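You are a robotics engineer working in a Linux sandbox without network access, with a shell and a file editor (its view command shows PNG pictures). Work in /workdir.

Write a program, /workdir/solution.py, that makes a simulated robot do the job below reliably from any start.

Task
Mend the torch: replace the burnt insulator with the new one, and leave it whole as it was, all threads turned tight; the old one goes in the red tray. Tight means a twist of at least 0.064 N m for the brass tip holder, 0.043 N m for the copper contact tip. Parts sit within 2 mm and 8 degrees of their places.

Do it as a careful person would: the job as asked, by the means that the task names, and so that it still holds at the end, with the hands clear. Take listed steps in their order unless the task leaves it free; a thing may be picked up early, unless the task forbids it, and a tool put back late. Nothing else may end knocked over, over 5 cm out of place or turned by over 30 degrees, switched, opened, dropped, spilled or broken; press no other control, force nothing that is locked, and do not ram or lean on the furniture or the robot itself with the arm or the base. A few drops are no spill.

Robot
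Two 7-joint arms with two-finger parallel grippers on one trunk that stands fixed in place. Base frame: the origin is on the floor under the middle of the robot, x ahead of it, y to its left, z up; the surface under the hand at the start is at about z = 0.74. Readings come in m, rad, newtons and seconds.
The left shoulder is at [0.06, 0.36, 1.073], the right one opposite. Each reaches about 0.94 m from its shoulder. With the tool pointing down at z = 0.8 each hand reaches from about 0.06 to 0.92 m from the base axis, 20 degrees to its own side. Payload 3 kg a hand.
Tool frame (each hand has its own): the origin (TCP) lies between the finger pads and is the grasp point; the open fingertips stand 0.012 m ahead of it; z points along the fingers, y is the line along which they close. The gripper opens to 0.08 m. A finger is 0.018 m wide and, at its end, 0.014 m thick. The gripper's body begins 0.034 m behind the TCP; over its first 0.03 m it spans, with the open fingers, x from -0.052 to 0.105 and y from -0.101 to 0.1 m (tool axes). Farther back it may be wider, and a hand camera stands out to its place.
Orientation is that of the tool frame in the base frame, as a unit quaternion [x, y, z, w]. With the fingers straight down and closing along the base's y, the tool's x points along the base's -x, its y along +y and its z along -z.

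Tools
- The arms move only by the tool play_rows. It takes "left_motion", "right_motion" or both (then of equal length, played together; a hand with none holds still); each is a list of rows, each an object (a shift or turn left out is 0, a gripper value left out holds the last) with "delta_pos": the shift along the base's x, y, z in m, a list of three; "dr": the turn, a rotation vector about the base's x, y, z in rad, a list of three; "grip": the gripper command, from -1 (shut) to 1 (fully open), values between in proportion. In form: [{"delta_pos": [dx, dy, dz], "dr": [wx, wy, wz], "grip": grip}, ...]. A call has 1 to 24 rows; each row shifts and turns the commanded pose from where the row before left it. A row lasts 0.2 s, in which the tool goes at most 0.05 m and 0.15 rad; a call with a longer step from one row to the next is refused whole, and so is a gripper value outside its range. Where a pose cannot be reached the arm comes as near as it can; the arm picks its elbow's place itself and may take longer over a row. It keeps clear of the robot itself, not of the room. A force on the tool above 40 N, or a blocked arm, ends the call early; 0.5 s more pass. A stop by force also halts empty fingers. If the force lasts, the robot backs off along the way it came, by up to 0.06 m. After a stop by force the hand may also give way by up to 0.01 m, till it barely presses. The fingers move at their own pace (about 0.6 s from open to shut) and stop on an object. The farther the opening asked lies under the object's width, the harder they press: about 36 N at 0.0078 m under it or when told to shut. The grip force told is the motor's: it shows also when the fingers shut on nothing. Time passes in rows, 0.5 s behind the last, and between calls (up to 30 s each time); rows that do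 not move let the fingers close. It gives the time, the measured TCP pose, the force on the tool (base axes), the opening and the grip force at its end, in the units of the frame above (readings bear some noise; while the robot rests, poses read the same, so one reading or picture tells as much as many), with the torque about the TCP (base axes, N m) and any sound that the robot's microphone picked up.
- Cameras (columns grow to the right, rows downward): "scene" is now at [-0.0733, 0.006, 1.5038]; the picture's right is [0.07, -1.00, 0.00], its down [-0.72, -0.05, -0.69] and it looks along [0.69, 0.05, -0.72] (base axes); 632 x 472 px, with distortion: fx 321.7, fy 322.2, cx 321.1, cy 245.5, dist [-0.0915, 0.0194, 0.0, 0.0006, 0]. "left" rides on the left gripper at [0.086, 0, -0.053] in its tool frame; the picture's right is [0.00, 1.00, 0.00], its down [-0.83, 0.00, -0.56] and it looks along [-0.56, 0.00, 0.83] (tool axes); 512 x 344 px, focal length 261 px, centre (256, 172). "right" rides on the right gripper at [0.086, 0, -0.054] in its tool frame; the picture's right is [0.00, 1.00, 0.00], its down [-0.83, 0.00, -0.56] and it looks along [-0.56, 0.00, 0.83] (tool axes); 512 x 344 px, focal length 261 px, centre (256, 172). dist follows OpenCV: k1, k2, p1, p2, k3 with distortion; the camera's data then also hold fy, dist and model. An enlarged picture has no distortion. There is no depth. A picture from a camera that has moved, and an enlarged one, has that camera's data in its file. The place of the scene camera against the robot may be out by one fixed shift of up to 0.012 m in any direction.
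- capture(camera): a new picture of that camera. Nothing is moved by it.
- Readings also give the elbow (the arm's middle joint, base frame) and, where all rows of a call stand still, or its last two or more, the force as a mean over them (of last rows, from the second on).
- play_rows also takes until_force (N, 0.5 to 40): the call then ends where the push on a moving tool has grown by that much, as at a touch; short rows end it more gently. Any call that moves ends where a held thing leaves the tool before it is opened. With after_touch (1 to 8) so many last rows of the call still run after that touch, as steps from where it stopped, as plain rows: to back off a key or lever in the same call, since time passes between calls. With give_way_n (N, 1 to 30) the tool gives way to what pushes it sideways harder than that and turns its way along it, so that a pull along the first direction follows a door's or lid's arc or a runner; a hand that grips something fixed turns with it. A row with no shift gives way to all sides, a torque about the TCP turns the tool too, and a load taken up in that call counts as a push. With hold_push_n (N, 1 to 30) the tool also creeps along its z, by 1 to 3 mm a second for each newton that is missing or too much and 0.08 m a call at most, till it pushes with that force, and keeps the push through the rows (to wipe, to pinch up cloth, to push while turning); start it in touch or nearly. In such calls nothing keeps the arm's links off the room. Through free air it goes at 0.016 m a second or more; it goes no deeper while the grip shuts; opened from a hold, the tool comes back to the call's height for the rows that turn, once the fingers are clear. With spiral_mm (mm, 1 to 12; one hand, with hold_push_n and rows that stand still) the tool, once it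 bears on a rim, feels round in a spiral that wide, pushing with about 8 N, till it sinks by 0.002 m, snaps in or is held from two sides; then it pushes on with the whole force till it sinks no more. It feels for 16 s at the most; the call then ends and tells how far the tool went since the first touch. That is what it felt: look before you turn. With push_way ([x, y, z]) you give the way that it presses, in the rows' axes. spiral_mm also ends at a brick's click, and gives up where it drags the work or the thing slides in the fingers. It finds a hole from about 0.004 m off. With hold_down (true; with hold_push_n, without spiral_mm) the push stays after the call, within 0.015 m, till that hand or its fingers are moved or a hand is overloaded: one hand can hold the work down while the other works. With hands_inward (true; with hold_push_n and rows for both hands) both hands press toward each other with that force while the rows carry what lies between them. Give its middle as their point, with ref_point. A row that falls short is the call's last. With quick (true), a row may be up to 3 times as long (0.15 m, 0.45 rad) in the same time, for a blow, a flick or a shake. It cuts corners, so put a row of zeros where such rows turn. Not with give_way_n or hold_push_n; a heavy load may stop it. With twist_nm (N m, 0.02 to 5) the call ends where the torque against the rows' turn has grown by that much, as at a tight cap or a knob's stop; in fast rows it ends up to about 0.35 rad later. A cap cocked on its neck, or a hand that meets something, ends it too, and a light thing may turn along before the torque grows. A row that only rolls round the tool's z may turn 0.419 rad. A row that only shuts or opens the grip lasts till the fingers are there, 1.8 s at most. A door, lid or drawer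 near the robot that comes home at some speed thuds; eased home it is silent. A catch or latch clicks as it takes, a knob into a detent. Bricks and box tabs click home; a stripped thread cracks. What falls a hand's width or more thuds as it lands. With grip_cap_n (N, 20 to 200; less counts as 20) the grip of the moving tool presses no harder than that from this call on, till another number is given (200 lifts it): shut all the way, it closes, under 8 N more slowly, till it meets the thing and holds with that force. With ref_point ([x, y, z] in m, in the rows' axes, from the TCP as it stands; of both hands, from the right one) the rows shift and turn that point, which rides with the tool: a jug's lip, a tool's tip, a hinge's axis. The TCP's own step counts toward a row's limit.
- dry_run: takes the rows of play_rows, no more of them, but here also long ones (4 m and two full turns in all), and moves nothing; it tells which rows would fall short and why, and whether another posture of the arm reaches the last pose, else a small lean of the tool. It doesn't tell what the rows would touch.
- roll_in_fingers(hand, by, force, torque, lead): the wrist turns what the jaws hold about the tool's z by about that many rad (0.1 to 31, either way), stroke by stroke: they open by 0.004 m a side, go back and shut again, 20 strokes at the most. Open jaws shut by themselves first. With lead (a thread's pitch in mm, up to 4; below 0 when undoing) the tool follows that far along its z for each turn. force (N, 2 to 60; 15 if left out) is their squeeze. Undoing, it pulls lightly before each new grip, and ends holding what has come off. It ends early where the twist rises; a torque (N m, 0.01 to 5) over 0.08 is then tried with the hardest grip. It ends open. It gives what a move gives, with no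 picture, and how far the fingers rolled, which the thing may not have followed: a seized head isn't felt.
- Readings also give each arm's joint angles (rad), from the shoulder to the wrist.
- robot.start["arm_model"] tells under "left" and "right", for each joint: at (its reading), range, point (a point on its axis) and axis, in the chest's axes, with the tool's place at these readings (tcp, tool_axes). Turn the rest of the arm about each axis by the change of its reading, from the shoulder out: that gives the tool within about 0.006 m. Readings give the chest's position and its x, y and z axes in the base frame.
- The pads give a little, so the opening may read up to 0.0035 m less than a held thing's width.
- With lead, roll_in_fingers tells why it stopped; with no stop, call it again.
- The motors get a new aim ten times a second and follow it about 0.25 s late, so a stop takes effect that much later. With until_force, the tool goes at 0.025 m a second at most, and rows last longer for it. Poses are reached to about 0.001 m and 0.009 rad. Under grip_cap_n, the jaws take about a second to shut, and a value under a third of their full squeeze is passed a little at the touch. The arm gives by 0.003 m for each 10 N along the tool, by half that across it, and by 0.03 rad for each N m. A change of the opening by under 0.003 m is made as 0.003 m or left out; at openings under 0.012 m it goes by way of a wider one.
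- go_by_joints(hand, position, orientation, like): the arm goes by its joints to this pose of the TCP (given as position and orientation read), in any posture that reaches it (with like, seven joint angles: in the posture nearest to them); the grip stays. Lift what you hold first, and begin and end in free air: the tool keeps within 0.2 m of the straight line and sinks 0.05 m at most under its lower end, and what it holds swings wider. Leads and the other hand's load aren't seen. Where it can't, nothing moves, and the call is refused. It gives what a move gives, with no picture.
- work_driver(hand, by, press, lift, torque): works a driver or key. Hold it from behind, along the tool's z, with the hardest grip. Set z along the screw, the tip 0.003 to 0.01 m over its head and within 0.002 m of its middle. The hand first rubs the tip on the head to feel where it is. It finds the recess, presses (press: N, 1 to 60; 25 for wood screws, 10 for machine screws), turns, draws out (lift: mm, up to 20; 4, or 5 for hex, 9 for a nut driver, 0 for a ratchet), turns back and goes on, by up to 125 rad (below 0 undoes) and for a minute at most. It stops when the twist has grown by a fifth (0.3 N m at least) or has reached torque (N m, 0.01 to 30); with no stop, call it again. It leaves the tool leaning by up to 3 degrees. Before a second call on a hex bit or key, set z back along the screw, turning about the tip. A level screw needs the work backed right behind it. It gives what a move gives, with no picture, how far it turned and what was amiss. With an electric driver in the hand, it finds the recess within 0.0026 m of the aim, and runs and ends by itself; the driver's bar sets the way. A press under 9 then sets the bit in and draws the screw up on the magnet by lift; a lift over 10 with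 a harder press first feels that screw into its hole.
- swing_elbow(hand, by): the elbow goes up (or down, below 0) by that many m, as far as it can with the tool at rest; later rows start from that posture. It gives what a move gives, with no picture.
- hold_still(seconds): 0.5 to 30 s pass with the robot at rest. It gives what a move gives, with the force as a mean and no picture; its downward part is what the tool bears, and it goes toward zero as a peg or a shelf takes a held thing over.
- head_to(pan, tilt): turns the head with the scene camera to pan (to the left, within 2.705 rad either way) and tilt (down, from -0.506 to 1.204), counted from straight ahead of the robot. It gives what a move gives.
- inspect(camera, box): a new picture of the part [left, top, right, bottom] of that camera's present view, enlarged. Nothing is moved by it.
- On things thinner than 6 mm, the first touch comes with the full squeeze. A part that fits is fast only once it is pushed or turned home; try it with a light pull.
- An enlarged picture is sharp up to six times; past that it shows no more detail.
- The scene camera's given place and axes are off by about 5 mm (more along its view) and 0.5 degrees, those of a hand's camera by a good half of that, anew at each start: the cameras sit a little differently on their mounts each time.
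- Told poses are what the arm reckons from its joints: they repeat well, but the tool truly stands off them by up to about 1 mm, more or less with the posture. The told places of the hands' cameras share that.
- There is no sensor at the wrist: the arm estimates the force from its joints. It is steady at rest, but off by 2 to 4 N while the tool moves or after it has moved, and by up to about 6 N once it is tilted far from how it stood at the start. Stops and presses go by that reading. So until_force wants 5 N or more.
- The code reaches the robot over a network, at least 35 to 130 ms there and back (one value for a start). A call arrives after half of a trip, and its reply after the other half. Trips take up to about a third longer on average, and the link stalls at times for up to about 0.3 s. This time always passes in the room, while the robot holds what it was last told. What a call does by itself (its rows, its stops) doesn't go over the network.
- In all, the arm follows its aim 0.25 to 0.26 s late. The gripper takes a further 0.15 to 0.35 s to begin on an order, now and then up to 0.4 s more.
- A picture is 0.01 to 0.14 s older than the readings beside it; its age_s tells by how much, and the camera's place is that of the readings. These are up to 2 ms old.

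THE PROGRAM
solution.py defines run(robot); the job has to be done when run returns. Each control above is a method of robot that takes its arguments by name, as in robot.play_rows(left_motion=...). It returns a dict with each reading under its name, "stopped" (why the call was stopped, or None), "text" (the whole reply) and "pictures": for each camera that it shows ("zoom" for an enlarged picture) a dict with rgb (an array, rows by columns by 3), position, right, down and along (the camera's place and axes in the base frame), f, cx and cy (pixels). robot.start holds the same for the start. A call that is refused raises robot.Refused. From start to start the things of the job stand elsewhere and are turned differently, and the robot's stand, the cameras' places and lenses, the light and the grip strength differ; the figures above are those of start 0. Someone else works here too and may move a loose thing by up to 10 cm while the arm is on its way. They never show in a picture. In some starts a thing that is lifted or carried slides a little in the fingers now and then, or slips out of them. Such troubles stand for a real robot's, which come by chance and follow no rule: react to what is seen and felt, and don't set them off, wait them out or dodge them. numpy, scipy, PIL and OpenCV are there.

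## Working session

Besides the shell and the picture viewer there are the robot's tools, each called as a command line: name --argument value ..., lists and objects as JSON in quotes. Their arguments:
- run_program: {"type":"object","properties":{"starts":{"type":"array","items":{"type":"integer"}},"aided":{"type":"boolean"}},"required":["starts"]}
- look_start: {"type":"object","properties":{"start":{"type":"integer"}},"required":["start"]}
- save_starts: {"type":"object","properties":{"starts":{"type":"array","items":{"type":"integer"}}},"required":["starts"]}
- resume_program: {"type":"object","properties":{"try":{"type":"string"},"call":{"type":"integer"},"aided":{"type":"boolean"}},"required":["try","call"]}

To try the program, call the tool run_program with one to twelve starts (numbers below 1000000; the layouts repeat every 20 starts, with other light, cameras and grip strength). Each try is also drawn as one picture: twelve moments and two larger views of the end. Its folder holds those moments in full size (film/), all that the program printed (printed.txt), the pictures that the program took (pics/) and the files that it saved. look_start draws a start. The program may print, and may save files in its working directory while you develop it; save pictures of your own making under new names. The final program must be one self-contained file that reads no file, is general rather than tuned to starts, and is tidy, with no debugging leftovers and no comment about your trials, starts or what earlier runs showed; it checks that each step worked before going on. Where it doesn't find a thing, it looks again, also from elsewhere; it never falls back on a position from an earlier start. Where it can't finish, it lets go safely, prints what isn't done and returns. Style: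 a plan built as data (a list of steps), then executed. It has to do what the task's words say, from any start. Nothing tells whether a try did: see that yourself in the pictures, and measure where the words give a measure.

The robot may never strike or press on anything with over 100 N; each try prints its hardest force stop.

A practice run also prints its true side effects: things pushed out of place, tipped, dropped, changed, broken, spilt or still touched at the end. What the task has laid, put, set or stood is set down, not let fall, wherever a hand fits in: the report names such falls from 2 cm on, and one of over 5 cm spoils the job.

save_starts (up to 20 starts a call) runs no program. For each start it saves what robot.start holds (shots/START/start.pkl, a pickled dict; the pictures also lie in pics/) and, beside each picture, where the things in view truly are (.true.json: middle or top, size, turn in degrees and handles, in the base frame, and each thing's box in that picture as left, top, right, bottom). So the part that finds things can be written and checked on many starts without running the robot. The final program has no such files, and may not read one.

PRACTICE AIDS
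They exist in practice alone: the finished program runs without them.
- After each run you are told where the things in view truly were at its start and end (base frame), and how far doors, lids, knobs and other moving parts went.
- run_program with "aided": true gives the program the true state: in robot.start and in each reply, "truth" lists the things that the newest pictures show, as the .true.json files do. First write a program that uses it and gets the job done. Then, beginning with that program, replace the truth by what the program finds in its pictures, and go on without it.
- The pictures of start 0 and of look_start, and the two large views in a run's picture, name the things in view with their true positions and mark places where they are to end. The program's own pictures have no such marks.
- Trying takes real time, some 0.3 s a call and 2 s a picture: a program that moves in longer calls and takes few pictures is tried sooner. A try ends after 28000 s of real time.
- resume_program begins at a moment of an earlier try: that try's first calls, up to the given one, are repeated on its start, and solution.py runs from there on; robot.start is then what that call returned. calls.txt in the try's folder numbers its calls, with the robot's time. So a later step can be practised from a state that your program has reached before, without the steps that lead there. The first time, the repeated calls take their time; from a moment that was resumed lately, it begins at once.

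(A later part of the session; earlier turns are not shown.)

```bash
cd /workdir; sed -n 1,400p src/e_job.py
```

```text
# ---------------------------------------------------------------- the job

GOOD_MATCH = 0.22       # for a part that is expected at a place
SURE_MATCH = 0.35       # for one that is searched for
FAINT_MATCH = 0.1       # for one on the torch, whose neighbours blur its edges
ATTEMPTS = 8
YAWS = np.arange(-16, 17) * 15 * DEG
STEEP_TILT = 50 * DEG   # the most that the hand can tilt with its fingertips at the table
NUDGES = np.vstack([np.zeros(3), circle(1.0, count=6)[0][[0, 3, 1, 4, 2, 5]]])


def hover(part):
    """The TCP over a part's foot when the open fingers are just clear of it."""
    return part.height + FINGERTIP + 0.012


def gape(part):
    """The opening with which the fingers go round a part."""
    return part.width + 0.014


def is_upright(attitude):
    return attitude[2, 2] > 0.9


def grip_place(part, foot, attitude, tilt):
    """Where the TCP goes to grip a part that stands or lies."""
    lowest = finger_depth(tilt) + 0.0015
    if is_upright(attitude):
        return foot + UP * max(part.grip, lowest)
    floor = foot[2] + attitude[2, 2] * part.height / 2 - part.radius
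    return at_height(foot + attitude[:, 2] * (part.grip - 0.002), floor + lowest)


def grips(part, foot, attitude):
    """The ways to take a part, as (foot, attitude, yaw, tilt, lean, drawback).

    A part that has fallen over is best taken with the hand tilted steeply over its top,
    since tilting the hand the other way then stands it up.
    """
    if is_upright(attitude):
        return [(foot, attitude, yaw, tilt, tilt, abs(tilt) * 0.1)
                for yaw in YAWS for tilt in (0.0, -15 * DEG, -25 * DEG)]
    ends = [(foot, attitude)]
    if part.either_way_up:
        ends.append((foot + attitude[:, 2] * part.height, turned(UP, math.pi) @ attitude))
    ways = []
    for end in ends:
        heading = heading_of(end[1][:, 2])
        ways.append((*end, heading, STEEP_TILT, STEEP_TILT - 90 * DEG - part.droop, 0.0))
        ways += [(*end, heading + half_turns * math.pi, tilt,
                  tilt + (90 * DEG + part.droop) * (1 if half_turns % 2 else -1), 0.03 + abs(tilt) * 0.02)
                 for half_turns in range(-2, 3) for tilt in (0.0, -25 * DEG, 25 * DEG)]
    return ways


class Job:
    """The steps of the repair."""

    def __init__(self, robot):
        readings = dict(robot.start)
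        self.head = Head(robot)
        self.left, self.right = self.arms = Arm(robot, "left", readings), Arm(robot, "right", readings)
        self.bench = None
        self.block = None

    # ------------------------------------------------------------ getting about

    def working_arm(self):
        return max(self.arms, key=lambda arm: apart(arm.aim, arm.home))

    def arm_for(self, place):
        """The left arm does the work unless a place is much nearer to the right one."""
        left, right = (apart(place, arm.shoulder) for arm in self.arms)
        return self.right if right < left - (0.1 if left < 0.76 else 0.0) else self.left

    def park_hands(self):
        for arm in self.arms:
            arm.park()

    def travel(self, arm, place, yaw, tilt=0.0):
        """Takes a hand to a place from above, with the other hand out of the way."""
        (self.right if arm is self.left else self.left).park()
        if apart(arm.aim, place) > 0.025 or abs(yaw - arm.yaw) + abs(tilt - arm.tilt) > 0.02:
            if arm.twisted and not arm.held:
                arm.park()
            height = arm.axis[2] + TRAVEL + (0.045 if arm.held is NOZZLE or tilt or arm.tilt else 0.0)
            arm.rise(height)
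            arm.go(at_height(place, max(height, place[2])), yaw, tilt)
        if np.linalg.norm(arm.aim - place) > 0.002:
            arm.go(place, yaw, step=0.03)

    def survey_over(self, arm, place):
        """Goes high over a place and brings the map round it up to date."""
        self.travel(arm, arm.nearest_to(at_height(place, arm.axis[2] + TRAVEL + 0.025)), 0.0)
        self.glance(arm)

    def roomiest(self, part, poses, drawbacks=0.0):
        """Which of some (arm, place, yaw, tilt) leaves most room round the hand at a part."""
        room = self.bench.clearances(poses, gape(part), part)
        merit = room - drawbacks - [0.001 * abs(yaw) for _, _, yaw, _ in poses]
        if merit.max() < -0.5:
            raise Trouble(f"there is no room for the hand at the {part.name}")
        note("room", part, poses[merit.argmax()][1], room=room[merit.argmax()] * 1e3, pose=np.array(poses[merit.argmax()][2:]) / DEG)
        return merit.argmax()

    # ------------------------------------------------------------ looking round

    def lookouts(self):
        """Cameras that overlook the table, one after another."""
        yield self.head
        for arm in self.arms:
            arm.go(np.array([0.36, 0.12 * arm.sign, 1.25]), 0.0, 0.0)
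            yield arm
            arm.park()

    def sight_torch(self):
        """The middle of the blue stand and the foot of the nozzle next to it, roughly."""
        for camera in self.lookouts():
            view = camera.look()
            top = TopView(view, ROUGH_TABLE + 0.01, view.table_tint())
            table = grown(opened(top.bare(), 0.02), 0.05)
            for area, stand, _ in blobs(opened(top.tinted(TINT_STAND, 0.5) & table, 0.004))[:3]:
                if area < 0.001:
                    break
                guess = at_height(stand, ROUGH_TABLE + NOZZLE.seat)
                foot, match = fit_part(camera.look(guess + UP * 0.04, 0.17), NOZZLE, guess, (AHEAD, LEFT), 0.11)
                note("torch", None, foot, match=match)
                if match > GOOD_MATCH:
                    return stand, foot
        raise Trouble("the torch is not to be seen")

    def glance(self, arm):
        """Brings the map of the bench up to date with what a hand sees from where it is."""
        view = arm.look()
        top = TopView(view, arm.axis[2] + 0.004, arm.tint, finger_mask(arm, view))
        self.bench.update(top)
        return top

    def surveys(self, *places):
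        """Top views of the bench: over the given places, then from either side of the torch."""
        stations = [(self.arm_for(place), place - AHEAD * 0.1) for place in places]
        for arm in sorted(self.arms, key=lambda arm: apart(arm.aim, arm.home), reverse=True):
            stations.append((arm, arm.axis + [-0.17, 0.1 * arm.sign, 0]))
        for arm, place in stations:
            self.travel(arm, arm.nearest_to(at_height(place, arm.axis[2] + 0.42)), 0.0)
            yield self.glance(arm)

    def sight(self, arm, part, foot, ways, reach, needed=GOOD_MATCH):
        """The foot of an upright part near a guess, or None; also the picture."""
        view = arm.look(foot + UP * part.height / 2, 0.012 + np.max(reach) + 0.7 * part.height)
        found, match = fit_part(view, part, foot, ways, reach)
        off_tint = arm.off_tint(view, part, found)
        note("sight", part, found, match=match, tint=off_tint, view=view, moved=found - foot)
        return (found if match > needed and off_tint < 0.5 else None), view

    def sight_lying(self, arm, part, middle, reach, heading=0.0, spread=math.pi):
        """The foot and attitude of a part that lies on its side near a guess, or None."""
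        view = arm.look(middle, 0.02 + reach + 0.7 * part.height)
        foot, attitude, match = fit_lying(view, part, middle, reach, heading, spread)
        off_tint = arm.off_tint(view, part, foot, attitude)
        note("lying", part, foot, match=match, tint=off_tint, view=view, axis=attitude[:, 2], heading=heading_of(attitude[:, 2]) / DEG)
        return (foot, attitude) if match > GOOD_MATCH and off_tint < 0.4 else None

    def sight_on_torch(self, arm, part, over=0.006):
        """Where a part's foot is on the torch's axis, up to so far over its seat, or None; also the picture."""
        self.travel(arm, arm.axis + UP * (max(part.seat + hover(part), STUD_TOP + 0.024) + over), arm.yaw)
        return self.sight(arm, part, arm.axis + UP * (part.seat + over / 2), (UP,), over / 2 + 0.001, FAINT_MATCH)

    def is_seated(self, arm, part):
        """Tells whether a part is down in its seat; in doubt, the far side is viewed as well."""
        gaps = []
        for _ in range(2):
            foot, _ = self.sight_on_torch(arm, part)
            if foot is not None:
                gaps.append(foot[2] - arm.axis[2] - part.seat)
                if np.mean(gaps) < 0.0008 + 0.0004 * len(gaps):
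                    return True
            low, high = arm.yaw_range(arm.axis)
            arm.roll(np.clip(arm.yaw + math.copysign(math.pi, low + high - 2 * arm.yaw), low, high) - arm.yaw)
        return False

    def identify(self, part, eye, point):
        """Looks from close by for a part, upright or lying, that eye has seen in line with point."""
        arm = self.arm_for(point)
        floor = arm.axis[2] + self.bench.floor_at(point)
        standing, lying = (point + (eye - point) * (floor + rise - point[2]) / (eye[2] - point[2])
                           for rise in (part.height / 2, part.radius))
        if part is TIP and self.bench.block[cell_of(standing)]:
            floor = arm.axis[2] + BLOCK_TOP - TIP_SHANK
        self.travel(arm, arm.nearest_to(at_height(lying, arm.axis[2] + TRAVEL + 0.025)), 0.0)
        reach = 0.015 + 0.25 * part.height
        view = arm.look(lying, 0.02 + reach + 0.7 * part.height)
        foot, match = fit_part(view, part, at_height(standing, floor), (AHEAD, LEFT), reach)
        fits = [(foot, UPRIGHT, match)]
        if match < SURE_MATCH:
            fits.append(fit_lying(view, part, lying, reach, 0.0, math.pi))
        foot, attitude, match = max(fits, key=lambda fit: fit[2])
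        note("identify", part, foot, match=[fit[2] for fit in fits], view=view, axis=attitude[:, 2], up=attitude[2, 2], tint=arm.off_tint(view, part, foot, attitude), out=str(stands_out(view, part, foot, attitude, arm.tint)))
        needed = SURE_MATCH if part is NOZZLE else GOOD_MATCH       # it mirrors the table, so its colour tells little
        if (match > needed and arm.off_tint(view, part, foot, attitude) < 0.42
                and stands_out(view, part, foot, attitude, arm.tint)):
            self.bench.places[part] = foot, attitude
        return part in self.bench.places

    def search(self, part):
        """Finds a part anywhere on the table, beginning where it last stood or was held."""
        last, tried = self.working_arm().position, []
        if part in self.bench.places:
            last = body_points(part, *self.bench.places.pop(part)).mean(0)
            if self.identify(part, last + UP, last):
                return
        for top in self.surveys(last):
            for point in self.bench.suspects(part, top, last):
                if all(apart(point, other) > 0.012 for other in tried):
                    tried.append(point)
                    if self.identify(part, top.view.eye, point):
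                        return
        raise Setback(f"the {part.name} is not to be found")

    # ------------------------------------------------------------ on the table

    def locate(self, arm, part, foot, yaw):
        """Views a standing part from two sides; returns its foot, with the hand over it at about that yaw."""
        def look(reach):
            found, view = self.sight(arm, part, foot, (AHEAD, LEFT), reach)
            if found is None:
                raise Setback(f"the {part.name} is no longer where it stood")
            sightings.append((view.eye, found))
            return found, view

        sightings = []
        high = foot + UP * (hover(part) + 0.02)
        if self.bench.clearances([(arm, high, angle, 0.0) for angle in YAWS if arm.can_take(high, angle, 0.0)],
                                 gape(part), part).min() < 0.008:
            high = at_height(foot, arm.axis[2] + TRAVEL)
        self.travel(arm, high, yaw + math.copysign(90 * DEG, sum(arm.yaw_range(foot)) - 2 * yaw))
        foot, view = look(0.012)
        if part.hexagon:
            yaw += off_by(fit_spin(view, part, foot) - yaw, 60 * DEG)
        arm.go(at_height(foot, high[2]), yaw)
        arm.go(foot + UP * hover(part), step=0.03)
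        look(0.004)
        return at_height(crossing(sightings), foot[2])

    def take(self, part):
        """Takes a part from the table or the block, in whatever way there is room for; returns the arm."""
        place = self.bench.places[part]
        nearest = self.arm_for(place[0])
        self.survey_over(nearest, place[0])
        ways = [(arm, *way) for arm in self.arms for way in grips(part, *place)]
        poses = [(arm, grip_place(part, foot, attitude, tilt), yaw, tilt) for arm, foot, attitude, yaw, tilt, *_ in ways]
        drawbacks = np.array([way[-1] + 0.02 * (way[0] is not nearest) for way in ways])
        arm, foot, attitude, yaw, tilt, lean, _ = ways[self.roomiest(part, poses, drawbacks)]
        arm.open(gape(part))
        if lean:
            self.close_in_askew(arm, part, foot, attitude, yaw, tilt, lean)
        else:
            self.close_in(arm, part, self.locate(arm, part, foot, yaw))
        del self.bench.places[part]
        arm.move(arm.aim + UP * 0.012, step=0.004)
        return arm

    def pick_up(self, part):
        """Takes a part upright in an upright hand, if need be after moving it; returns the arm."""
        for _ in range(5):
            arm = self.take(part)
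            if not arm.lean:
                return arm
            self.put_aside(arm, part)
        raise Trouble(f"the {part.name} cannot be stood up")

    def lower_fingers(self, arm, part, place):
        if arm.feel_down(place, 8.0, 0.004) > place[2] + 0.002:
            raise Setback(f"something is in the way of the fingers at the {part.name}")
        arm.go(place, within=0.0005)

    def close_in(self, arm, part, foot):
        """Lowers the open fingers round an upright part and grips it."""
        self.lower_fingers(arm, part, foot + UP * part.grip)
        seen = None
        if part not in self.bench.stack:
            seen, _ = self.sight(arm, part, foot, (AHEAD, LEFT), 0.004)
            if seen is None or apart(seen, foot) > 0.003:
                raise Setback(f"the {part.name} is not between the fingers")
        arm.shut_on(part, foot, seen)

    def close_in_askew(self, arm, part, foot, attitude, yaw, tilt, lean):
        """Grips a part that lies, or one that only a tilted hand can get at."""
        self.travel(arm, grip_place(part, foot, attitude, tilt) + UP * 0.045, yaw, tilt)
        heading = heading_of(attitude[:, 2])
        if is_upright(attitude):
            foot, _ = self.sight(arm, part, foot, (AHEAD, LEFT), 0.008)
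        else:
            middle = foot + attitude[:, 2] * part.height / 2
            foot, attitude = self.sight_lying(arm, part, middle, 0.012, heading, 18 * DEG) or (None, attitude)
        if foot is None:
            raise Setback(f"the {part.name} is no longer where it was")
        place = grip_place(part, foot, attitude, tilt)
        arm.go(at_height(place, arm.aim[2]), yaw + off_by(heading_of(attitude[:, 2]) - heading, 2 * math.pi))
        self.lower_fingers(arm, part, place)
        arm.shut_on(part, foot, lean=lean)
        arm.offset[1] = 0.0

    def let_go(self, arm, part):
        """Opens the hand on a part that is borne, and draws it clear."""
        arm.open(gape(part))
        arm.go(arm.aim + UP * (hover(part) - part.grip + 0.006), step=0.01)

    def resting_pose(self, arm, part, spots):
        """The spot, yaw and tilt for setting the held part down: upright if the grip allows, else ready for that."""
        upright = abs(arm.lean) < STEEP_TILT
        if upright:
            tilts = arm.lean + np.array([0, 6, 12, 18] if arm.lean else [0]) * DEG
        else:
            tilts = [arm.lean - math.copysign(90 * DEG + part.droop, arm.lean)]
        ways = [(spot, yaw, tilt) for spot in spots for yaw in YAWS for tilt in tilts]
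        drawbacks = np.array([0.05 * apart(spot, spots[0]) + 0.1 * (tilt - tilts[0]) for spot, _, tilt in ways])
        if not upright:
            headings = [(spot, off_by(yaw + math.pi * (arm.lean > 0), 2 * math.pi)) for spot, yaw, _ in ways]
            next_grips = [(arm, spot + UP * 0.016, heading + aside * DEG, STEEP_TILT)
                          for spot, heading in headings for aside in (-8, 8)]
            drawbacks -= 2 * self.bench.clearances(next_grips, gape(part), part).reshape(-1, 2).min(1)
        return ways[self.roomiest(part, [(arm, arm.place_over(*way), *way[1:]) for way in ways], drawbacks)]

    def touch_down(self, arm, part, spot, yaw, tilt):
        """Lowers the held part, which may have slid down in the fingers, until the surface at a spot bears it."""
        place = arm.place_over(spot, yaw, tilt)
        slack = 0.008 + 0.4 * part.grip
        self.travel(arm, place + UP * (slack + 0.003), yaw, tilt)
        if arm.feel_down(place - UP * 0.008) > place[2] + slack:
            raise Setback(f"something is in the way under the {part.name}")

    def leave(self, arm, part, z):
        """Lets go of a part that rests at the height z, and notes where it has come to rest."""
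        foot = at_height(arm.foot, z)
        top = attitude_of(arm.yaw, arm.tilt - arm.lean) @ -UP
        self.let_go(arm, part)
        if arm.lean:
            self.travel(arm, at_height(foot, arm.axis[2] + TRAVEL), 0.0)
        if top[2] > 0.9:
            foot, _ = self.sight(arm, part, foot, (AHEAD, LEFT), 0.012 if arm.lean else 0.008)
            place = None if foot is None else (foot, UPRIGHT)
        else:
            middle = at_height(foot + top * part.height / 2, z + part.radius)
            place = self.sight_lying(arm, part, middle, 0.02, heading_of(top), 24 * DEG)
        if place is None:
            raise Setback(f"the {part.name} has not stayed where it was put")
        self.bench.places[part] = place

    def set_down(self, arm, part, choose_spots):
        """Sets the held part down on a spot that is chosen anew from what the hand sees on its way."""
        spot, yaw, tilt = self.resting_pose(arm, part, choose_spots())
        for _ in range(4):
            self.survey_over(arm, spot)
            spot, yaw, tilt = self.resting_pose(arm, part, choose_spots())
            if apart(spot, arm.aim) < 0.08:
                break
        self.touch_down(arm, part, spot, yaw, tilt)
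        self.leave(arm, part, spot[2])

    def put_on_table(self, arm, part):
        """The nozzle, which is tall, goes well out of the way."""
        ahead, aside = (-0.15, 0.39) if part is NOZZLE else (-0.12, 0.08)
        wanted = arm.axis + [ahead, aside if arm is self.left else 0.0, 0]
        self.set_down(arm, part, lambda: self.bench.free_spots(part, arm, wanted))

    def put_in_tray(self, arm, part):
        def middle_of_tray():
            depth = depth_in(self.bench.tray)
            if depth.max() < 0.02:
                list(self.surveys())
                raise Setback("the red tray is no longer where it stood")
            return [at_height(GRID[depth > depth.max() - 0.004].mean(0), arm.axis[2] + TRAY_FLOOR)]

        self.set_down(arm, part, middle_of_tray)

    def put_in_block(self, arm, part):
        """Stands the contact tip in a hole of the block, after a touch that tells how it sits in the jaws."""
        self.survey_over(arm, self.block)
        hole = self.block
        _, yaw, tilt = self.resting_pose(arm, part, [hole])
        for above, reach in ((0.06, 0.025), (0.02, 0.003)):
            self.travel(arm, hole + UP * (part.grip + above), yaw)
            view = arm.look(hole, reach + 0.02)
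            hole, match = fit_circles(view, hole, (3.7 * MM,), (AHEAD, LEFT), reach)
            note("hole", None, hole, match=match, view=view)
            if match < 0.4:
                raise Setback("the holes in the wooden block are not to be seen")
        self.touch_down(arm, part, self.block, yaw, tilt)
        arm.offset = arm.attitude.T @ (at_height(arm.foot, hole[2]) - arm.position)
        arm.move(arm.aim + UP * 0.003, rest=1)
        if not arm.lean:
            arm.offset = self.in_hand(arm, part, arm.offset, AHEAD, 0.008)
        if not self.insert(arm, part, hole, 1.0 * MM):
            raise Setback(f"the {part.name} does not go into the block")
        arm.feel_down(arm.aim - UP * TIP_SHANK)
        self.leave(arm, part, hole[2] - TIP_SHANK)
```

```bash
cd /workdir; sed -n 400,740p src/e_job.py; cat src/z_dev.py
```

```text
        self.leave(arm, part, hole[2] - TIP_SHANK)

    def put_aside(self, arm, part):
        if part is BURNT and not arm.lean:
            self.put_in_tray(arm, part)
        elif part is TIP and arm is self.left and abs(arm.lean) < STEEP_TILT:
            self.put_in_block(arm, part)
        else:
            self.put_on_table(arm, part)

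    # ------------------------------------------------------------ on the torch

    def in_hand(self, arm, part, offset, way, reach):
        """Where the held part's foot appears in the tool frame, within reach of a guess along one way."""
        axes = arm.attitude
        foot = arm.position + axes @ offset
        view = arm.look(foot + UP * part.height / 2, 0.018 + 0.7 * part.height)
        found, match = fit_part(view, part, foot, (axes @ way, axes @ LEFT), (reach, 0.0012), axes @ FINGERS_DOWN)
        note("in hand", part, found, match=match, view=view, moved=axes.T @ (found - foot))
        return axes.T @ (found - arm.position)

    def check_grip(self, arm, part):
        """Makes sure that a part has not slid in the jaws, and measures where they have centred it."""
        apparent = self.in_hand(arm, part, arm.apparent, UP, 0.003 + 0.35 * part.grip)
        if abs(apparent[2] - arm.apparent[2]) > 0.0012 + 0.015 * part.grip:
            raise Setback(f"the {part.name} has slid in the fingers")
        arm.offset[1] = apparent[1]

    def insert(self, arm, part, entry, play):
        """Probes lightly with the held part's foot round entry; tells whether it has sunk past that height."""
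        for nudge in NUDGES:
            arm.line_up(entry + nudge * 1.2 * play + UP * 0.0015, 0.45 * play)
            arm.move(arm.aim - UP * 0.0045, step=0.001, rest=1)
            note("probe", part, arm.foot, moved=arm.foot - entry, force=arm.force)
            if arm.foot[2] < entry[2] - 0.0016:
                return True
            arm.move(arm.aim + UP * 0.005)
        return False

    def stroke_from(self, arm, spin, way):
        """The first and last yaw of the longest stroke with the jaws on a hexagon's flats."""
        low, high = arm.yaw_range(arm.axis)
        yaws = spin + np.arange(-6, 6) * 60 * DEG
        yaws = yaws[(yaws > low) & (yaws < high)]
        return (yaws[0], yaws[-1])[::way]

    def grip_on_torch(self, arm, part, way):
        """Grips a part on the torch, a threaded one so that it can be turned that way (1 undoes)."""
        self.travel(arm, arm.axis + UP * TRAVEL, 0.0)
        arm.open(gape(part))
        foot, view = self.sight_on_torch(arm, part, self.way_in(part))
        if foot is None:
            foot = arm.axis + UP * part.seat    # hard to see, or gone: the jaws will tell
        if part.pitch:
            first, _ = self.stroke_from(arm, fit_spin(view, part, foot), way)
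            arm.roll(first - arm.yaw)
        arm.go(at_height(foot, arm.aim[2]))
        self.close_in(arm, part, foot)

    def regrip(self, arm, part, yaw, height):
        """Takes a new grip on a part that its thread holds with its foot at that height."""
        foot = at_height(arm.axis, height)
        arm.open(gape(part))
        arm.roll(yaw - arm.yaw)
        arm.go(foot + UP * part.grip, within=0.0006)
        arm.shut_on(part, foot)

    def is_free(self, arm):
        """Tells by a light pull whether the held part is off its thread."""
        start = arm.position[2]
        arm.move(at_height(arm.aim, start + 0.003), rest=2)
        rise = arm.position[2] - start
        note("pull", arm.held, arm.position, rise=rise, force=arm.force)
        if rise < 0.0017:
            arm.move(at_height(arm.aim, start))
        return rise >= 0.0017

    def unscrew(self, arm, part):
        first, last = self.stroke_from(arm, arm.yaw, 1)
        height = arm.foot[2]
        while height < arm.axis[2] + part.seat + 2 * THREAD_TURNS * part.pitch:
            arm.roll(last - first)
            height += part.pitch * (last - first) / (2 * math.pi)
            if self.is_free(arm):
                return
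            self.regrip(arm, part, first, height)
        raise Trouble(f"the {part.name} does not come undone")

    def start_thread(self, arm, part):
        """Sets the held part on its thread and turns it until that has bitten."""
        start = arm.axis + UP * (part.seat + THREAD_TURNS * part.pitch)
        first, last = self.stroke_from(arm, arm.yaw, -1)
        for nudge in NUDGES[:3]:
            arm.rise(start[2] + part.grip + 0.008)
            arm.roll(first - arm.yaw)
            arm.line_up(start + nudge * 0.7 * MM + UP * 0.003, 0.3 * MM)
            arm.feel_down(arm.aim - UP * 0.007, step=0.001)
            note("touch", part, arm.foot, moved=arm.foot - start, force=arm.force)
            arm.move(arm.aim - UP * 0.001)
            arm.roll(last - first)
            if not self.is_free(arm):
                return start[2] - part.pitch * (first - last) / (2 * math.pi)
        raise Setback(f"the thread of the {part.name} does not bite")

    def screw_down(self, arm, part, height):
        """Turns a part whose thread has bitten, from that height on, until the jaws give on it."""
        first, last = self.stroke_from(arm, arm.yaw, -1)
        seat = arm.axis[2] + part.seat
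        while height > seat - THREAD_TURNS * part.pitch:
            self.regrip(arm, part, first, max(height, seat))
            height -= part.pitch * (first - last) / (2 * math.pi)
            if height > seat + 0.2 * part.pitch:
                arm.roll(last - first)
            elif (self.jaws_ride_up if part is TIP else self.pads_slip)(arm, part, last):
                return
        raise Trouble(f"the {part.name} does not come tight")

    def jaws_ride_up(self, arm, part, last):
        """One stroke; tells whether it ended where the hexagon stood still and pried the jaws apart."""
        opening = arm.opening
        while arm.yaw > last + 0.01:
            arm.roll(-15 * DEG)
            opening = min(opening, arm.opening)
            note("twist", part, None, opening=arm.opening, mNm=arm.readings["left_wrist_torque"][2] * 1e3, grip=arm.readings["left_grasp_force"])
            if arm.opening > opening + 0.0006:
                note("ride", part, arm.foot, opening=arm.opening - opening, yaw=arm.yaw / DEG)
                return True
        return False

    def pads_slip(self, arm, part, last):
        """One stroke; tells whether the hexagon stood still under the pads in the last of it."""
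        spins = []
        for angle in (last + 30 * DEG - arm.yaw, -30 * DEG):
            arm.roll(angle)
            note("twist", part, None, opening=arm.opening, mNm=arm.readings["left_wrist_torque"][2] * 1e3, grip=arm.readings["left_grasp_force"])
            foot, view = self.sight(arm, part, arm.axis + UP * part.seat, (UP,), 0.002)
            if foot is None:
                return False
            spins.append(fit_spin(view, part, foot))
        note("spins", part, foot, spins=np.array(spins) / DEG)
        return abs(off_by(spins[1] - spins[0], 60 * DEG)) < 10 * DEG

    def slide_home(self, arm, part):
        """Lowers the held part down the torch, easing it past where it catches."""
        seat = arm.axis[2] + part.seat
        for _ in range(3):
            arm.feel_down(arm.aim - UP * (arm.foot[2] - seat + 0.003), 7.0, 0.002)
            note("down", part, arm.foot, short=arm.foot[2] - seat, force=arm.force)
            if arm.foot[2] < seat + (0.016 if part is NOZZLE else 0.003):
                return
            if not self.insert(arm, part, at_height(arm.axis, arm.foot[2]), 0.4 * MM):
                return

    def snap_home(self, arm, part):
        """Pushes the held nozzle into its seat, harder each time until it is heard to snap."""
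        arm.snapped = False
        for force in (22.0, 29.0, 35.0):
            goal = arm.aim - UP * (arm.foot[2] - arm.axis[2] - part.seat + 0.014)
            arm.move(goal, step=0.0015, until_force=max(5.0, force - arm.force[2]))
            note("push", part, arm.foot, short=arm.foot[2] - arm.axis[2] - part.seat, force=arm.force)
            if arm.snapped:
                break
        arm.move(at_height(arm.aim, arm.position[2]))

    def way_in(self, part):
        """How far over its seat a part can rest on the torch."""
        return min(self.bench.top_of_torch(part) - part.seat, 0.027)

    # ------------------------------------------------------------ the steps

    def find_torch(self):
        """Finds the torch and calibrates each hand on it."""
        stand, foot = self.sight_torch()
        mouth = foot + UP * NOZZLE.height
        for arm in self.arms:
            self.park_hands()
            arm.calibrate(mouth)
            mouth = arm.axis + UP * MOUTH
            arm.tint = arm.look().table_tint()
        self.bench = Bench(self.left.axis, heading_of(stand - foot[:2]))

    def map_bench(self):
        """Makes sure, before anything is taken apart, that the things the job needs are there."""
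        for top in self.surveys():
            wood = top.tinted(TINT_BLOCK, 0.2) & disc(self.bench.axis, 0.3) & ~self.bench.walls
            for area, middle, mask in blobs(opened(grown(wood, CELL), 0.012))[:1]:
                if area > 0.001:
                    self.block = top.view.behind(at_height(middle, top.z), self.bench.level + BLOCK_TOP)
                    self.bench.block = mask
        if self.block is None or not self.bench.tray.any():
            raise Trouble("the wooden block or the red tray is not to be seen")
        self.search(NEW)
        self.glance(self.working_arm())
        self.bench.fixtures = self.bench.clutter & self.bench.seen & ~grown(self.bench.tray, 0.008)

    def take_off(self, part):
        """Takes a part off the torch and puts it aside."""
        if part in self.bench.stack:
            arm = self.right if part is BURNT else self.left
            self.grip_on_torch(arm, part, 1)
            if part.pitch:
                self.unscrew(arm, part)
            clear = at_height(arm.aim, arm.axis[2] + self.bench.top_of_torch(part) + part.grip + 0.014)
            if arm.move(clear, step=0.004):
                raise Trouble(f"the {part.name} does not come off")
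            self.bench.stack.remove(part)
            self.put_aside(arm, part)
        else:
            self.put_aside(self.pick_up(part), part)

    def put_on(self, part):
        """Puts a part on the torch and makes it fast."""
        if part in self.bench.stack:
            arm = self.left
            self.grip_on_torch(arm, part, -1)
            height = arm.foot[2]
            if part.pitch and self.is_free(arm):
                height = self.start_thread(arm, part)
        else:
            arm = self.pick_up(part)
            entry = arm.axis + UP * self.bench.top_of_torch(part)
            self.travel(arm, entry + UP * (part.grip + 0.015), arm.yaw)
            self.check_grip(arm, part)
            if part.pitch:
                height = self.start_thread(arm, part)
            else:
                if part is NOZZLE:
                    entry = arm.axis + UP * (DIFFUSER.seat + DIFFUSER.height)
                    arm.feel_down(entry + UP * (part.grip + 0.006), step=0.004)
                if not self.insert(arm, part, entry, 0.4 * MM):
                    raise Setback(f"the {part.name} does not go onto the torch")
            self.bench.stack.append(part)
        if part.pitch:
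            self.screw_down(arm, part, height)
        else:
            self.slide_home(arm, part)
            if part is NOZZLE:
                self.snap_home(arm, part)
        self.let_go(arm, part)
        if not self.is_seated(arm, part):
            raise Setback(f"the {part.name} is not in its seat")

    def check_tray(self, part):
        """Makes sure that a part lies in the red tray, and puts it there if it does not."""
        self.search(part)
        self.glance(self.working_arm())
        if not self.bench.in_tray(self.bench.places[part][0]):
            self.put_in_tray(self.pick_up(part), part)
            self.check_tray(part)

    # ------------------------------------------------------------ when things go wrong

    def recover(self, part=None):
        """Frees the hand after a setback and finds out where the part is."""
        arm = self.working_arm()
        if arm.held:
            self.free_hand(arm)
        elif part:
            arm.open(gape(part))
            if apart(arm.position, arm.axis) < 0.03 and part not in self.bench.places:
                self.feel_for(arm, part)
            if part not in self.bench.stack:
                self.search(part)
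        else:
            self.park_hands()

    def feel_for(self, arm, part):
        """Finds out with the jaws whether a part is on the torch."""
        if part not in self.bench.stack:
            self.bench.stack.append(part)
        try:
            self.grip_on_torch(arm, part, 1)
        except Setback:
            self.bench.stack.remove(part)
        self.let_go(arm, part)

    def free_hand(self, arm):
        if arm.held in self.bench.stack:
            self.let_go(arm, arm.held)
        elif arm.held:
            self.put_aside(arm, arm.held)

    def carry_out(self, step, parts):
        """Does one step of the plan, anew after each setback."""
        for attempt in range(ATTEMPTS):
            try:
                if attempt:
                    self.recover(*parts)
                return step(self, *parts)
            except Setback as setback:
                print(f"Trying again: {setback}.")
                note("SLIP", None, None, why=str(setback))
        raise Trouble("too many setbacks")

    def withdraw(self):
        """Sets down what a hand still holds and takes both hands away, as far as that can be done."""
        arm = self.working_arm()
        for action in (lambda: self.free_hand(arm), self.park_hands):
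            try:
                action()
            except (Trouble, arm.robot.Refused) as trouble:
                print(f"While withdrawing: {trouble}.")


PLAN = (
    ("clear the view", Job.park_hands, ()),
    ("find the torch", Job.find_torch, ()),
    ("map the bench", Job.map_bench, ()),
    ("pull off the nozzle", Job.take_off, (NOZZLE,)),
    ("unscrew the contact tip", Job.take_off, (TIP,)),
    ("lift off the diffuser", Job.take_off, (DIFFUSER,)),
    ("unscrew the tip holder", Job.take_off, (HOLDER,)),
    ("lift off the spacer", Job.take_off, (SPACER,)),
    ("put the burnt insulator in the tray", Job.take_off, (BURNT,)),
    ("fit the new insulator", Job.put_on, (NEW,)),
    ("fit the spacer", Job.put_on, (SPACER,)),
    ("screw the tip holder tight", Job.put_on, (HOLDER,)),
    ("fit the diffuser", Job.put_on, (DIFFUSER,)),
    ("screw the contact tip tight", Job.put_on, (TIP,)),
    ("push the nozzle on", Job.put_on, (NOZZLE,)),
    ("check the tray", Job.check_tray, (BURNT,)),
    ("take the hands away", Job.park_hands, ()),
)


def run(robot):
    job = Job(robot)
    for number, (title, step, parts) in enumerate(PLAN):
        try:
            note("step", None, None, title=title, job=job)
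            job.carry_out(step, parts)
        except (Trouble, robot.Refused) as trouble:
            print(f"Stopped: {trouble}. Not done:", "; ".join(title for title, _, _ in PLAN[number:]))
            job.withdraw()
            return
    print("The torch is mended.")


# ================= development tail =================
import pickle as _pk, time as _tm
from PIL import Image as _Im, ImageDraw as _Dr
np.set_printoptions(precision=2, suppress=True, linewidth=200)
def _log(*a):
    with open('log.txt', 'a') as f: print(*a, file=f)
class _Spy:
    def __init__(s, robot): s._r = robot; s.truth = {}; s.n = 0; s.t = 0; s.take(robot.start)
    def take(s, r):
        for t in r.get('truth') or []: s.truth[t['name']] = t
        s.fresh = [t['name'] for t in r.get('truth') or []]
        s.t = r.get('time_s', s.t)
    def __getattr__(s, k):
        a = getattr(s._r, k)
        if k in ('start', 'Refused') or not callable(a): return a
        def f(**kw):
            r = a(**kw); s.n += 1; s.take(r)
            if 'left_position' in r:
                with open('joints.txt', 'a') as fj: print(s.n, k, *r['left_position'], *r['left_joint angles'], *r['left_elbow'], *r['right_position'], *r['right_joint angles'], *r['right_elbow'], file=fj)
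            for line in r['text'].split('\n'):
                if 'heard' in line: _log(f'   [{s.n}] {line[:100]}')
            if r.get('stopped') and 'until_force' not in kw: _log(f'   [{s.n}] STOP', str(r['stopped'])[:140])
            return r
        return f
_S = {}
_KEY = {'burnt': 'burnt', 'new i': 'new ins', 'blue ': 'spacer', 'white': 'diffuser', 'brass': 'holder', 'coppe': 'contact tip', 'silve': 'nozzle'}
def note(what, part, place, view=None, job=None, axis=UP, **k):
    spy = _S['spy']
    if job is not None:
        _S['job'] = job
        _log(f"== [{spy.n}] t={spy.t} {k['title']}")
        if job.bench is not None:
            st = {a: {x: y for x, y in vars(getattr(job, a)).items() if x not in ('robot', 'readings', 'lens')} for a in ('left', 'right')}
            st['job'] = {x: y for x, y in vars(job).items() if x not in ('head', 'left', 'right', 'arms', 'bench')}
            st['bench'] = dict(vars(job.bench)); st['title'] = k['title']; st['n'] = spy.n
            import zlib; open(f'state_{spy.n:04d}.pkl', 'wb').write(zlib.compress(_pk.dumps(_plain(st))))
            h = job.bench.heights()
            im = np.dstack([np.where(job.bench.tray, 255, np.minimum(h * 1500, 255)), np.where(h > 0, 80 + np.minimum(h * 800, 175), 0), job.bench.walls * 160]).astype(np.uint8)
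            _Im.fromarray(im[::-1, ::-1]).save(f'map_{spy.n:04d}.png')
        return
    s = f"[{spy.n}] {what} {part.name.split()[-1][:6] if part else ''}"
    if place is not None: s += ' @' + str(np.round(np.array(place) * 1e3, 1))
    if part is not None and view is not None:
        for n in spy.fresh:
            if _KEY[part.name[:5]] in n and 'centre' in spy.truth[n]:
                t = spy.truth[n]
                s += f" err={np.round((place + axis * part.height / 2 - t['centre']) * 1e3, 1)} tilt={t['tilt']} yaw={t['yaw']}"
    for a, b in k.items():
        if a in ('moved', 'short', 'rise', 'opening'): b = np.array(b) * 1e3
        s += f' {a}={b if isinstance(b, str) else np.round(b, 2)}'
    _log(' '.join(s.split()))
def _plain(x):
    if isinstance(x, Part): return 'PART:' + x.name
    if isinstance(x, dict): return {_plain(a): _plain(b) for a, b in x.items()}
    if isinstance(x, list): return [_plain(a) for a in x]
    return x
def _unplain(x):
    if isinstance(x, str) and x.startswith('PART:'): return [p for p in (BURNT, NEW, SPACER, DIFFUSER, HOLDER, TIP, NOZZLE) if p.name == x[5:]][0]
    if isinstance(x, dict): return {_unplain(a): _unplain(b) for a, b in x.items()}
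    if isinstance(x, list): return [_unplain(a) for a in x]
    return x
_RESUME = None
_EXP = None
def _extra(arm):
    return [x[:260] for x in arm.readings['text'].split('\n') if not x.startswith(('time_s', 'left_', 'right_', 'chest', 'head pan')) and 'joints allow' not in x]
def _true(job, *names):
    job.left.look(); return [(t['name'][:10], t['centre'], t['yaw'], t['tilt']) for n, t in _S['spy'].truth.items() if any(k in n for k in names) and 'centre' in t]
def _dropper(parts, seed=0):
    """dev only: drops each of these parts once instead of putting it aside"""
    todo = list(parts); plain = Job.put_aside
    def put_aside(job, arm, part):
        if part not in todo: return plain(job, arm, part)
        todo.remove(part)
        rng = np.random.default_rng(seed + int(arm.axis[1] * 1e5) % 1000 + len(todo))
        spot = arm.axis + [-0.15, (0.33 if part is NOZZLE else 0.12) if arm is job.left else 0.05, 0] + rng.uniform(-0.02, 0.02, 3)
        if part.either_way_up or part is HOLDER:
            yaw, tilt, h = rng.uniform(-100, -60) * DEG * arm.sign, 80 * DEG, 0.26
        else:
            yaw, tilt, h = rng.uniform(-200, 40) * DEG, 22 * DEG, 0.25
        job.travel(arm, at_height(spot, arm.axis[2] + 0.33), yaw)
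        arm.go(at_height(spot, arm.axis[2] + h), yaw, tilt)
        arm.play([{'grip': 0.2}] + [STILL] * 6); arm.held = None
        arm.go(at_height(spot, arm.axis[2] + 0.3), 0.0, 0.0)
        _log('DROPPED', _true(job, _KEY[part.name[:5]]))
        raise Setback('dropped on purpose')
    Job.put_aside = put_aside
_run = run
def run(robot):
    global PLAN
    t0 = _tm.time()
    _S['spy'] = spy = _Spy(robot)
    if _RESUME:
        import base64, zlib
        st = _unplain(_pk.loads(zlib.decompress(base64.b64decode(_RESUME))))
        start = dict(robot.hold_still(seconds=0.5)); start['pictures'] = {c: robot.capture(camera=c)['pictures'][c] for c in ('scene', 'left', 'right')}
        spy.start = start; spy.n = st['n'] + 4
        init = Job.__init__
        def resumed(self, r):
            init(self, r)
            for a in ('left', 'right'): vars(getattr(self, a)).update(st[a])
            if 'stack' in st['job']: st['bench']['stack'] = st['job'].pop('stack')
            if 'standing' in st['bench']: st['bench']['places'] = {p: (f, UPRIGHT) for p, f in st['bench'].pop('standing').items()}
            vars(self).update(st['job'])
            self.bench = Bench(st['bench']['axis'], st['bench']['heading']); vars(self.bench).update(st['bench'])
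        Job.__init__ = resumed
        PLAN = PLAN[[p[0] for p in PLAN].index(st['title']):]
        if _EXP: PLAN = (('experiment', _EXP, ()),)
    try:
        _run(spy)
    finally:
        print('calls', spy.n, 'time', spy.t, 'real', round(_tm.time() - t0))
```

```bash
cd /workdir; ls runs/044_start59; cat runs/044_start59/printed.txt | head -30; grep -n "" runs/044_start59/log.txt | sed -n '/lift off the spacer/,$p' | cut -c1-230 | head -120
```

```text
calls.txt
film
film.png
joints.txt
log.txt
map_0055.png
map_0066.png
map_0094.png
map_0189.png
map_0213.png
map_0321.png
pics
printed.txt
solution.py
state_0055.pkl
state_0066.pkl
state_0094.pkl
state_0189.pkl
state_0213.pkl
state_0321.pkl
Trying again: the brass tip holder has left the left hand.
Trying again: the blue spacer ring has left the left hand.
Trying again: the blue spacer ring is no longer where it was.
Trying again: the blue spacer ring is no longer where it was.
Trying again: the blue spacer ring is no longer where it was.
Trying again: the blue spacer ring is no longer where it was.
Trying again: the blue spacer ring is no longer where it was.
Trying again: the blue spacer ring is no longer where it was.
Trying again: the blue spacer ring is no longer where it was.
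Stopped: too many setbacks. Not done: lift off the spacer; put the burnt insulator in the tray; fit the new insulator; fit the spacer; screw the tip holder tight; fit the diffuser; screw the contact tip tight; push the nozzle on; check the tray; take the hands away
calls 435 time 622.0 real 452
49:== [321] t=451.6 lift off the spacer
50:[326] sight ring @[650.8 -29.9 880.9] err=[-0.2 0.1 0.9] tilt=0 yaw=-90.0 match=0.49 tint=0.08 moved=[ 0. 0. -6.62]
51:[332] room ring @[508.2 -0.1 754.2] room=22.0 pose=[30. 0.]
52:[335] room ring @[508.2 -0.1 754.2] room=22.0 pose=[30. 0.]
53:   [337] heard: thud
54:   [337] STOP stopped in row 3 (left hand): the held thing left the tool; the commanded pose is now the measured one
55:[338] SLIP why=the blue spacer ring has left the left hand
56:[344] identify ring @[543.6 -37.8 749.6] err=[ 0.2 -1.1 0.6] tilt=90 yaw=-22.0 match=[0.18 0.59] up=0.0 tint=0.22 out=True
57:[346] room ring @[542.3 -41. 754.1] room=-5.7 pose=[-112.5 0. ]
58:[350] lying ring @[547.2 -29.6 749.6] err=[ 0.7 -0.3 0.6] tilt=90 yaw=-22.0 match=0.56 tint=0.42 heading=-112.5
59:[350] SLIP why=the blue spacer ring is no longer where it was
60:[354] identify ring @[564.9 -36. 740.6] err=[19.9 -3. -4.4] tilt=90 yaw=-22.0 match=[0.58] up=1.0 tint=1.37 out=False
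61:[358] identify ring @[543.4 -38.1 749.6] err=[-0. -1.4 0.6] tilt=90 yaw=-22.0 match=[0.18 0.6 ] up=0.0 tint=0.21 out=True
62:[360] room ring @[542.1 -41.3 754.1] room=-5.6 pose=[-112.5 0. ]
63:[364] lying ring @[547. -29.6 749.6] err=[ 0.4 -0.3 0.6] tilt=90 yaw=-22.0 match=0.56 tint=0.4 heading=-112.5
64:[364] SLIP why=the blue spacer ring is no longer where it was
65:[368] identify ring @[565.2 -36.1 740.6] err=[20.2 -3.1 -4.4] tilt=90 yaw=-22.0 match=[0.58] up=1.0 tint=1.37 out=False
66:[372] identify ring @[543.6 -37.9 749.6] err=[ 0.1 -1.2 0.6] tilt=90 yaw=-22.0 match=[0.18 0.6 ] up=0.0 tint=0.21 out=True
67:[374] room ring @[542.3 -41.1 754.1] room=-5.7 pose=[-112.5 0. ]
68:[378] lying ring @[546.9 -29.5 749.6] err=[ 0.4 -0.1 0.6] tilt=90 yaw=-22.0 match=0.56 tint=0.41 heading=-112.5
69:[378] SLIP why=the blue spacer ring is no longer where it was
70:[383] identify ring @[543.9 -37.8 749.6] err=[ 0.4 -1. 0.6] tilt=90 yaw=-22.0 match=[0.18 0.61] up=0.0 tint=0.2 out=True
71:[385] room ring @[542.7 -41. 754.1] room=-5.7 pose=[-111. 0.]
72:[389] lying ring @[546.8 -29.5 749.6] err=[ 0.2 -0.2 0.6] tilt=90 yaw=-22.0 match=0.57 tint=0.41 heading=-112.5
73:[389] SLIP why=the blue spacer ring is no longer where it was
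74:[394] identify ring @[564.9 -35.8 740.6] err=[19.9 -2.8 -4.4] tilt=90 yaw=-22.0 match=[0.59] up=1.0 tint=1.37 out=False
75:[398] identify ring @[543.9 -37.6 749.6] err=[ 0.4 -0.9 0.6] tilt=90 yaw=-22.0 match=[0.17 0.59] up=0.0 tint=0.21 out=True
76:[400] room ring @[542.7 -40.9 754.1] room=-6.0 pose=[-111. 0.]
77:[404] lying ring @[547. -29.7 749.6] err=[ 0.5 -0.4 0.6] tilt=90 yaw=-22.0 match=0.56 tint=0.42 heading=-112.5
78:[404] SLIP why=the blue spacer ring is no longer where it was
79:[408] identify ring @[564.9 -36. 740.6] err=[19.9 -3. -4.4] tilt=90 yaw=-22.0 match=[0.59] up=1.0 tint=1.35 out=False
80:[412] identify ring @[543.6 -37.8 749.6] err=[ 0.1 -1. 0.6] tilt=90 yaw=-22.0 match=[0.17 0.6 ] up=0.0 tint=0.21 out=True
81:[414] room ring @[542.4 -41. 754.1] room=-5.7 pose=[-111. 0.]
82:[418] lying ring @[546.8 -29.8 749.6] err=[ 0.3 -0.5 0.6] tilt=90 yaw=-22.0 match=0.56 tint=0.42 heading=-112.5
83:[418] SLIP why=the blue spacer ring is no longer where it was
84:[422] identify ring @[565. -36.1 740.6] err=[20. -3.1 -4.4] tilt=90 yaw=-22.0 match=[0.59] up=1.0 tint=1.38 out=False
85:[427] identify ring @[543.7 -37.8 749.6] err=[ 0.1 -1.1 0.6] tilt=90 yaw=-22.0 match=[0.17 0.6 ] up=0.0 tint=0.21 out=True
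86:[429] room ring @[542.5 -41.1 754.1] room=-5.7 pose=[-111. 0.]
87:[433] lying ring @[546.9 -29.5 749.6] err=[ 0.3 -0.2 0.6] tilt=90 yaw=-22.0 match=0.57 tint=0.41 heading=-112.5
88:[433] SLIP why=the blue spacer ring is no longer where it was
```

```bash
cd /workdir; ls runs/044_start59/pics | tail -40 | head -20; grep -n "" runs/044_start59/calls.txt | sed -n 340,352p | cut -c1-150; cat montage.py
```

```text
419_left.json
419_left.png
424_zoom.json
424_zoom.png
429_zoom.json
429_zoom.png
431_left.json
431_left.png
435_zoom.json
435_zoom.png
441_zoom.json
441_zoom.png
443_left.json
443_left.png
445_zoom.json
445_zoom.png
447_left.json
447_left.png
451_zoom.json
451_zoom.png
340:340 476.6 s play_rows
341:341 478.3 s play_rows
342:342 478.4 s capture
343:343 480.3 s play_rows
344:344 480.3 s inspect
345:345 483.2 s play_rows
346:346 483.3 s capture
347:347 484.2 s play_rows
348:348 488.1 s play_rows
349:349 490.3 s play_rows
350:350 490.3 s inspect
351:351 491.5 s play_rows
352:352 493.6 s play_rows
import sys
from PIL import Image, ImageDraw
def montage(files, out, cols, crop=None, scale=1.0, labels=None):
    ims=[Image.open(f).convert('RGB') for f in files]
    if crop: ims=[i.crop(crop) for i in ims]
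    if scale!=1: ims=[i.resize((int(i.width*scale),int(i.height*scale)),Image.LANCZOS) for i in ims]
    w=max(i.width for i in ims); h=max(i.height for i in ims)
    rows=(len(ims)+cols-1)//cols
    M=Image.new('RGB',(w*cols,h*rows))
    d=ImageDraw.Draw(M)
    for k,i in enumerate(ims):
        M.paste(i,((k%cols)*w,(k//cols)*h))
        d.text(((k%cols)*w+3,(k//cols)*h+3),labels[k] if labels else files[k][-22:],fill=(255,255,0))
    M.save(out)
if __name__=='__main__':
    montage(sys.argv[4:],sys.argv[1],int(sys.argv[2]),scale=float(sys.argv[3]))
```

```bash
cd /workdir; for s in 7 48; do echo "#### $s"; cat runs/044_start$s/printed.txt; grep -n -E "STOP|SLIP|heard|==" runs/044_start$s/log.txt | cut -c1-200; done
```

```text
#### 7
Trying again: the silver nozzle has left the left hand.
Trying again: the silver nozzle has left the left hand.
The torch is mended.
calls 767 time 1081.0 real 809
1:== [0] t=0.0 clear the view
2:== [2] t=4.9 find the torch
4:== [56] t=73.7 map the bench
6:== [66] t=85.1 pull off the nozzle
8:   [79] heard: pop
12:== [93] t=127.3 unscrew the contact tip
27:== [186] t=253.4 lift off the diffuser
32:== [210] t=285.9 unscrew the tip holder
43:== [285] t=390.8 lift off the spacer
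48:== [310] t=424.9 put the burnt insulator in the tray
53:== [337] t=467.7 fit the new insulator
62:== [366] t=511.6 fit the spacer
71:== [397] t=552.2 screw the tip holder tight
90:== [493] t=676.4 fit the diffuser
99:== [532] t=729.1 screw the contact tip tight
122:== [631] t=856.8 push the nozzle on
127:   [652] heard: thud
128:   [652] STOP stopped in row 6 (left hand): the held thing left the tool; the commanded pose is now the measured one
129:[653] SLIP why=the silver nozzle has left the left hand
134:   [676] heard: thud
135:   [676] STOP stopped in row 4 (left hand): the held thing left the tool; the commanded pose is now the measured one
136:[677] SLIP why=the silver nozzle has left the left hand
151:   [756] heard: snap
154:== [760] t=1068.4 check the tray
156:== [765] t=1076.8 take the hands away
#### 48
The torch is mended.
calls 702 time 1004.3 real 721
1:== [0] t=0.0 clear the view
2:== [2] t=5.4 find the torch
4:== [56] t=76.7 map the bench
6:== [66] t=88.7 pull off the nozzle
8:   [76] heard: pop
12:== [91] t=131.5 unscrew the contact tip
26:== [179] t=255.4 lift off the diffuser
31:== [203] t=289.3 unscrew the tip holder
42:== [276] t=398.8 lift off the spacer
47:== [300] t=432.3 put the burnt insulator in the tray
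52:== [327] t=475.8 fit the new insulator
61:== [364] t=530.4 fit the spacer
70:== [398] t=574.8 screw the tip holder tight
89:== [494] t=704.2 fit the diffuser
100:== [544] t=776.6 screw the contact tip tight
123:== [653] t=924.8 push the nozzle on
131:   [690] heard: snap
134:== [695] t=990.8 check the tray
136:== [700] t=999.0 take the hands away
```

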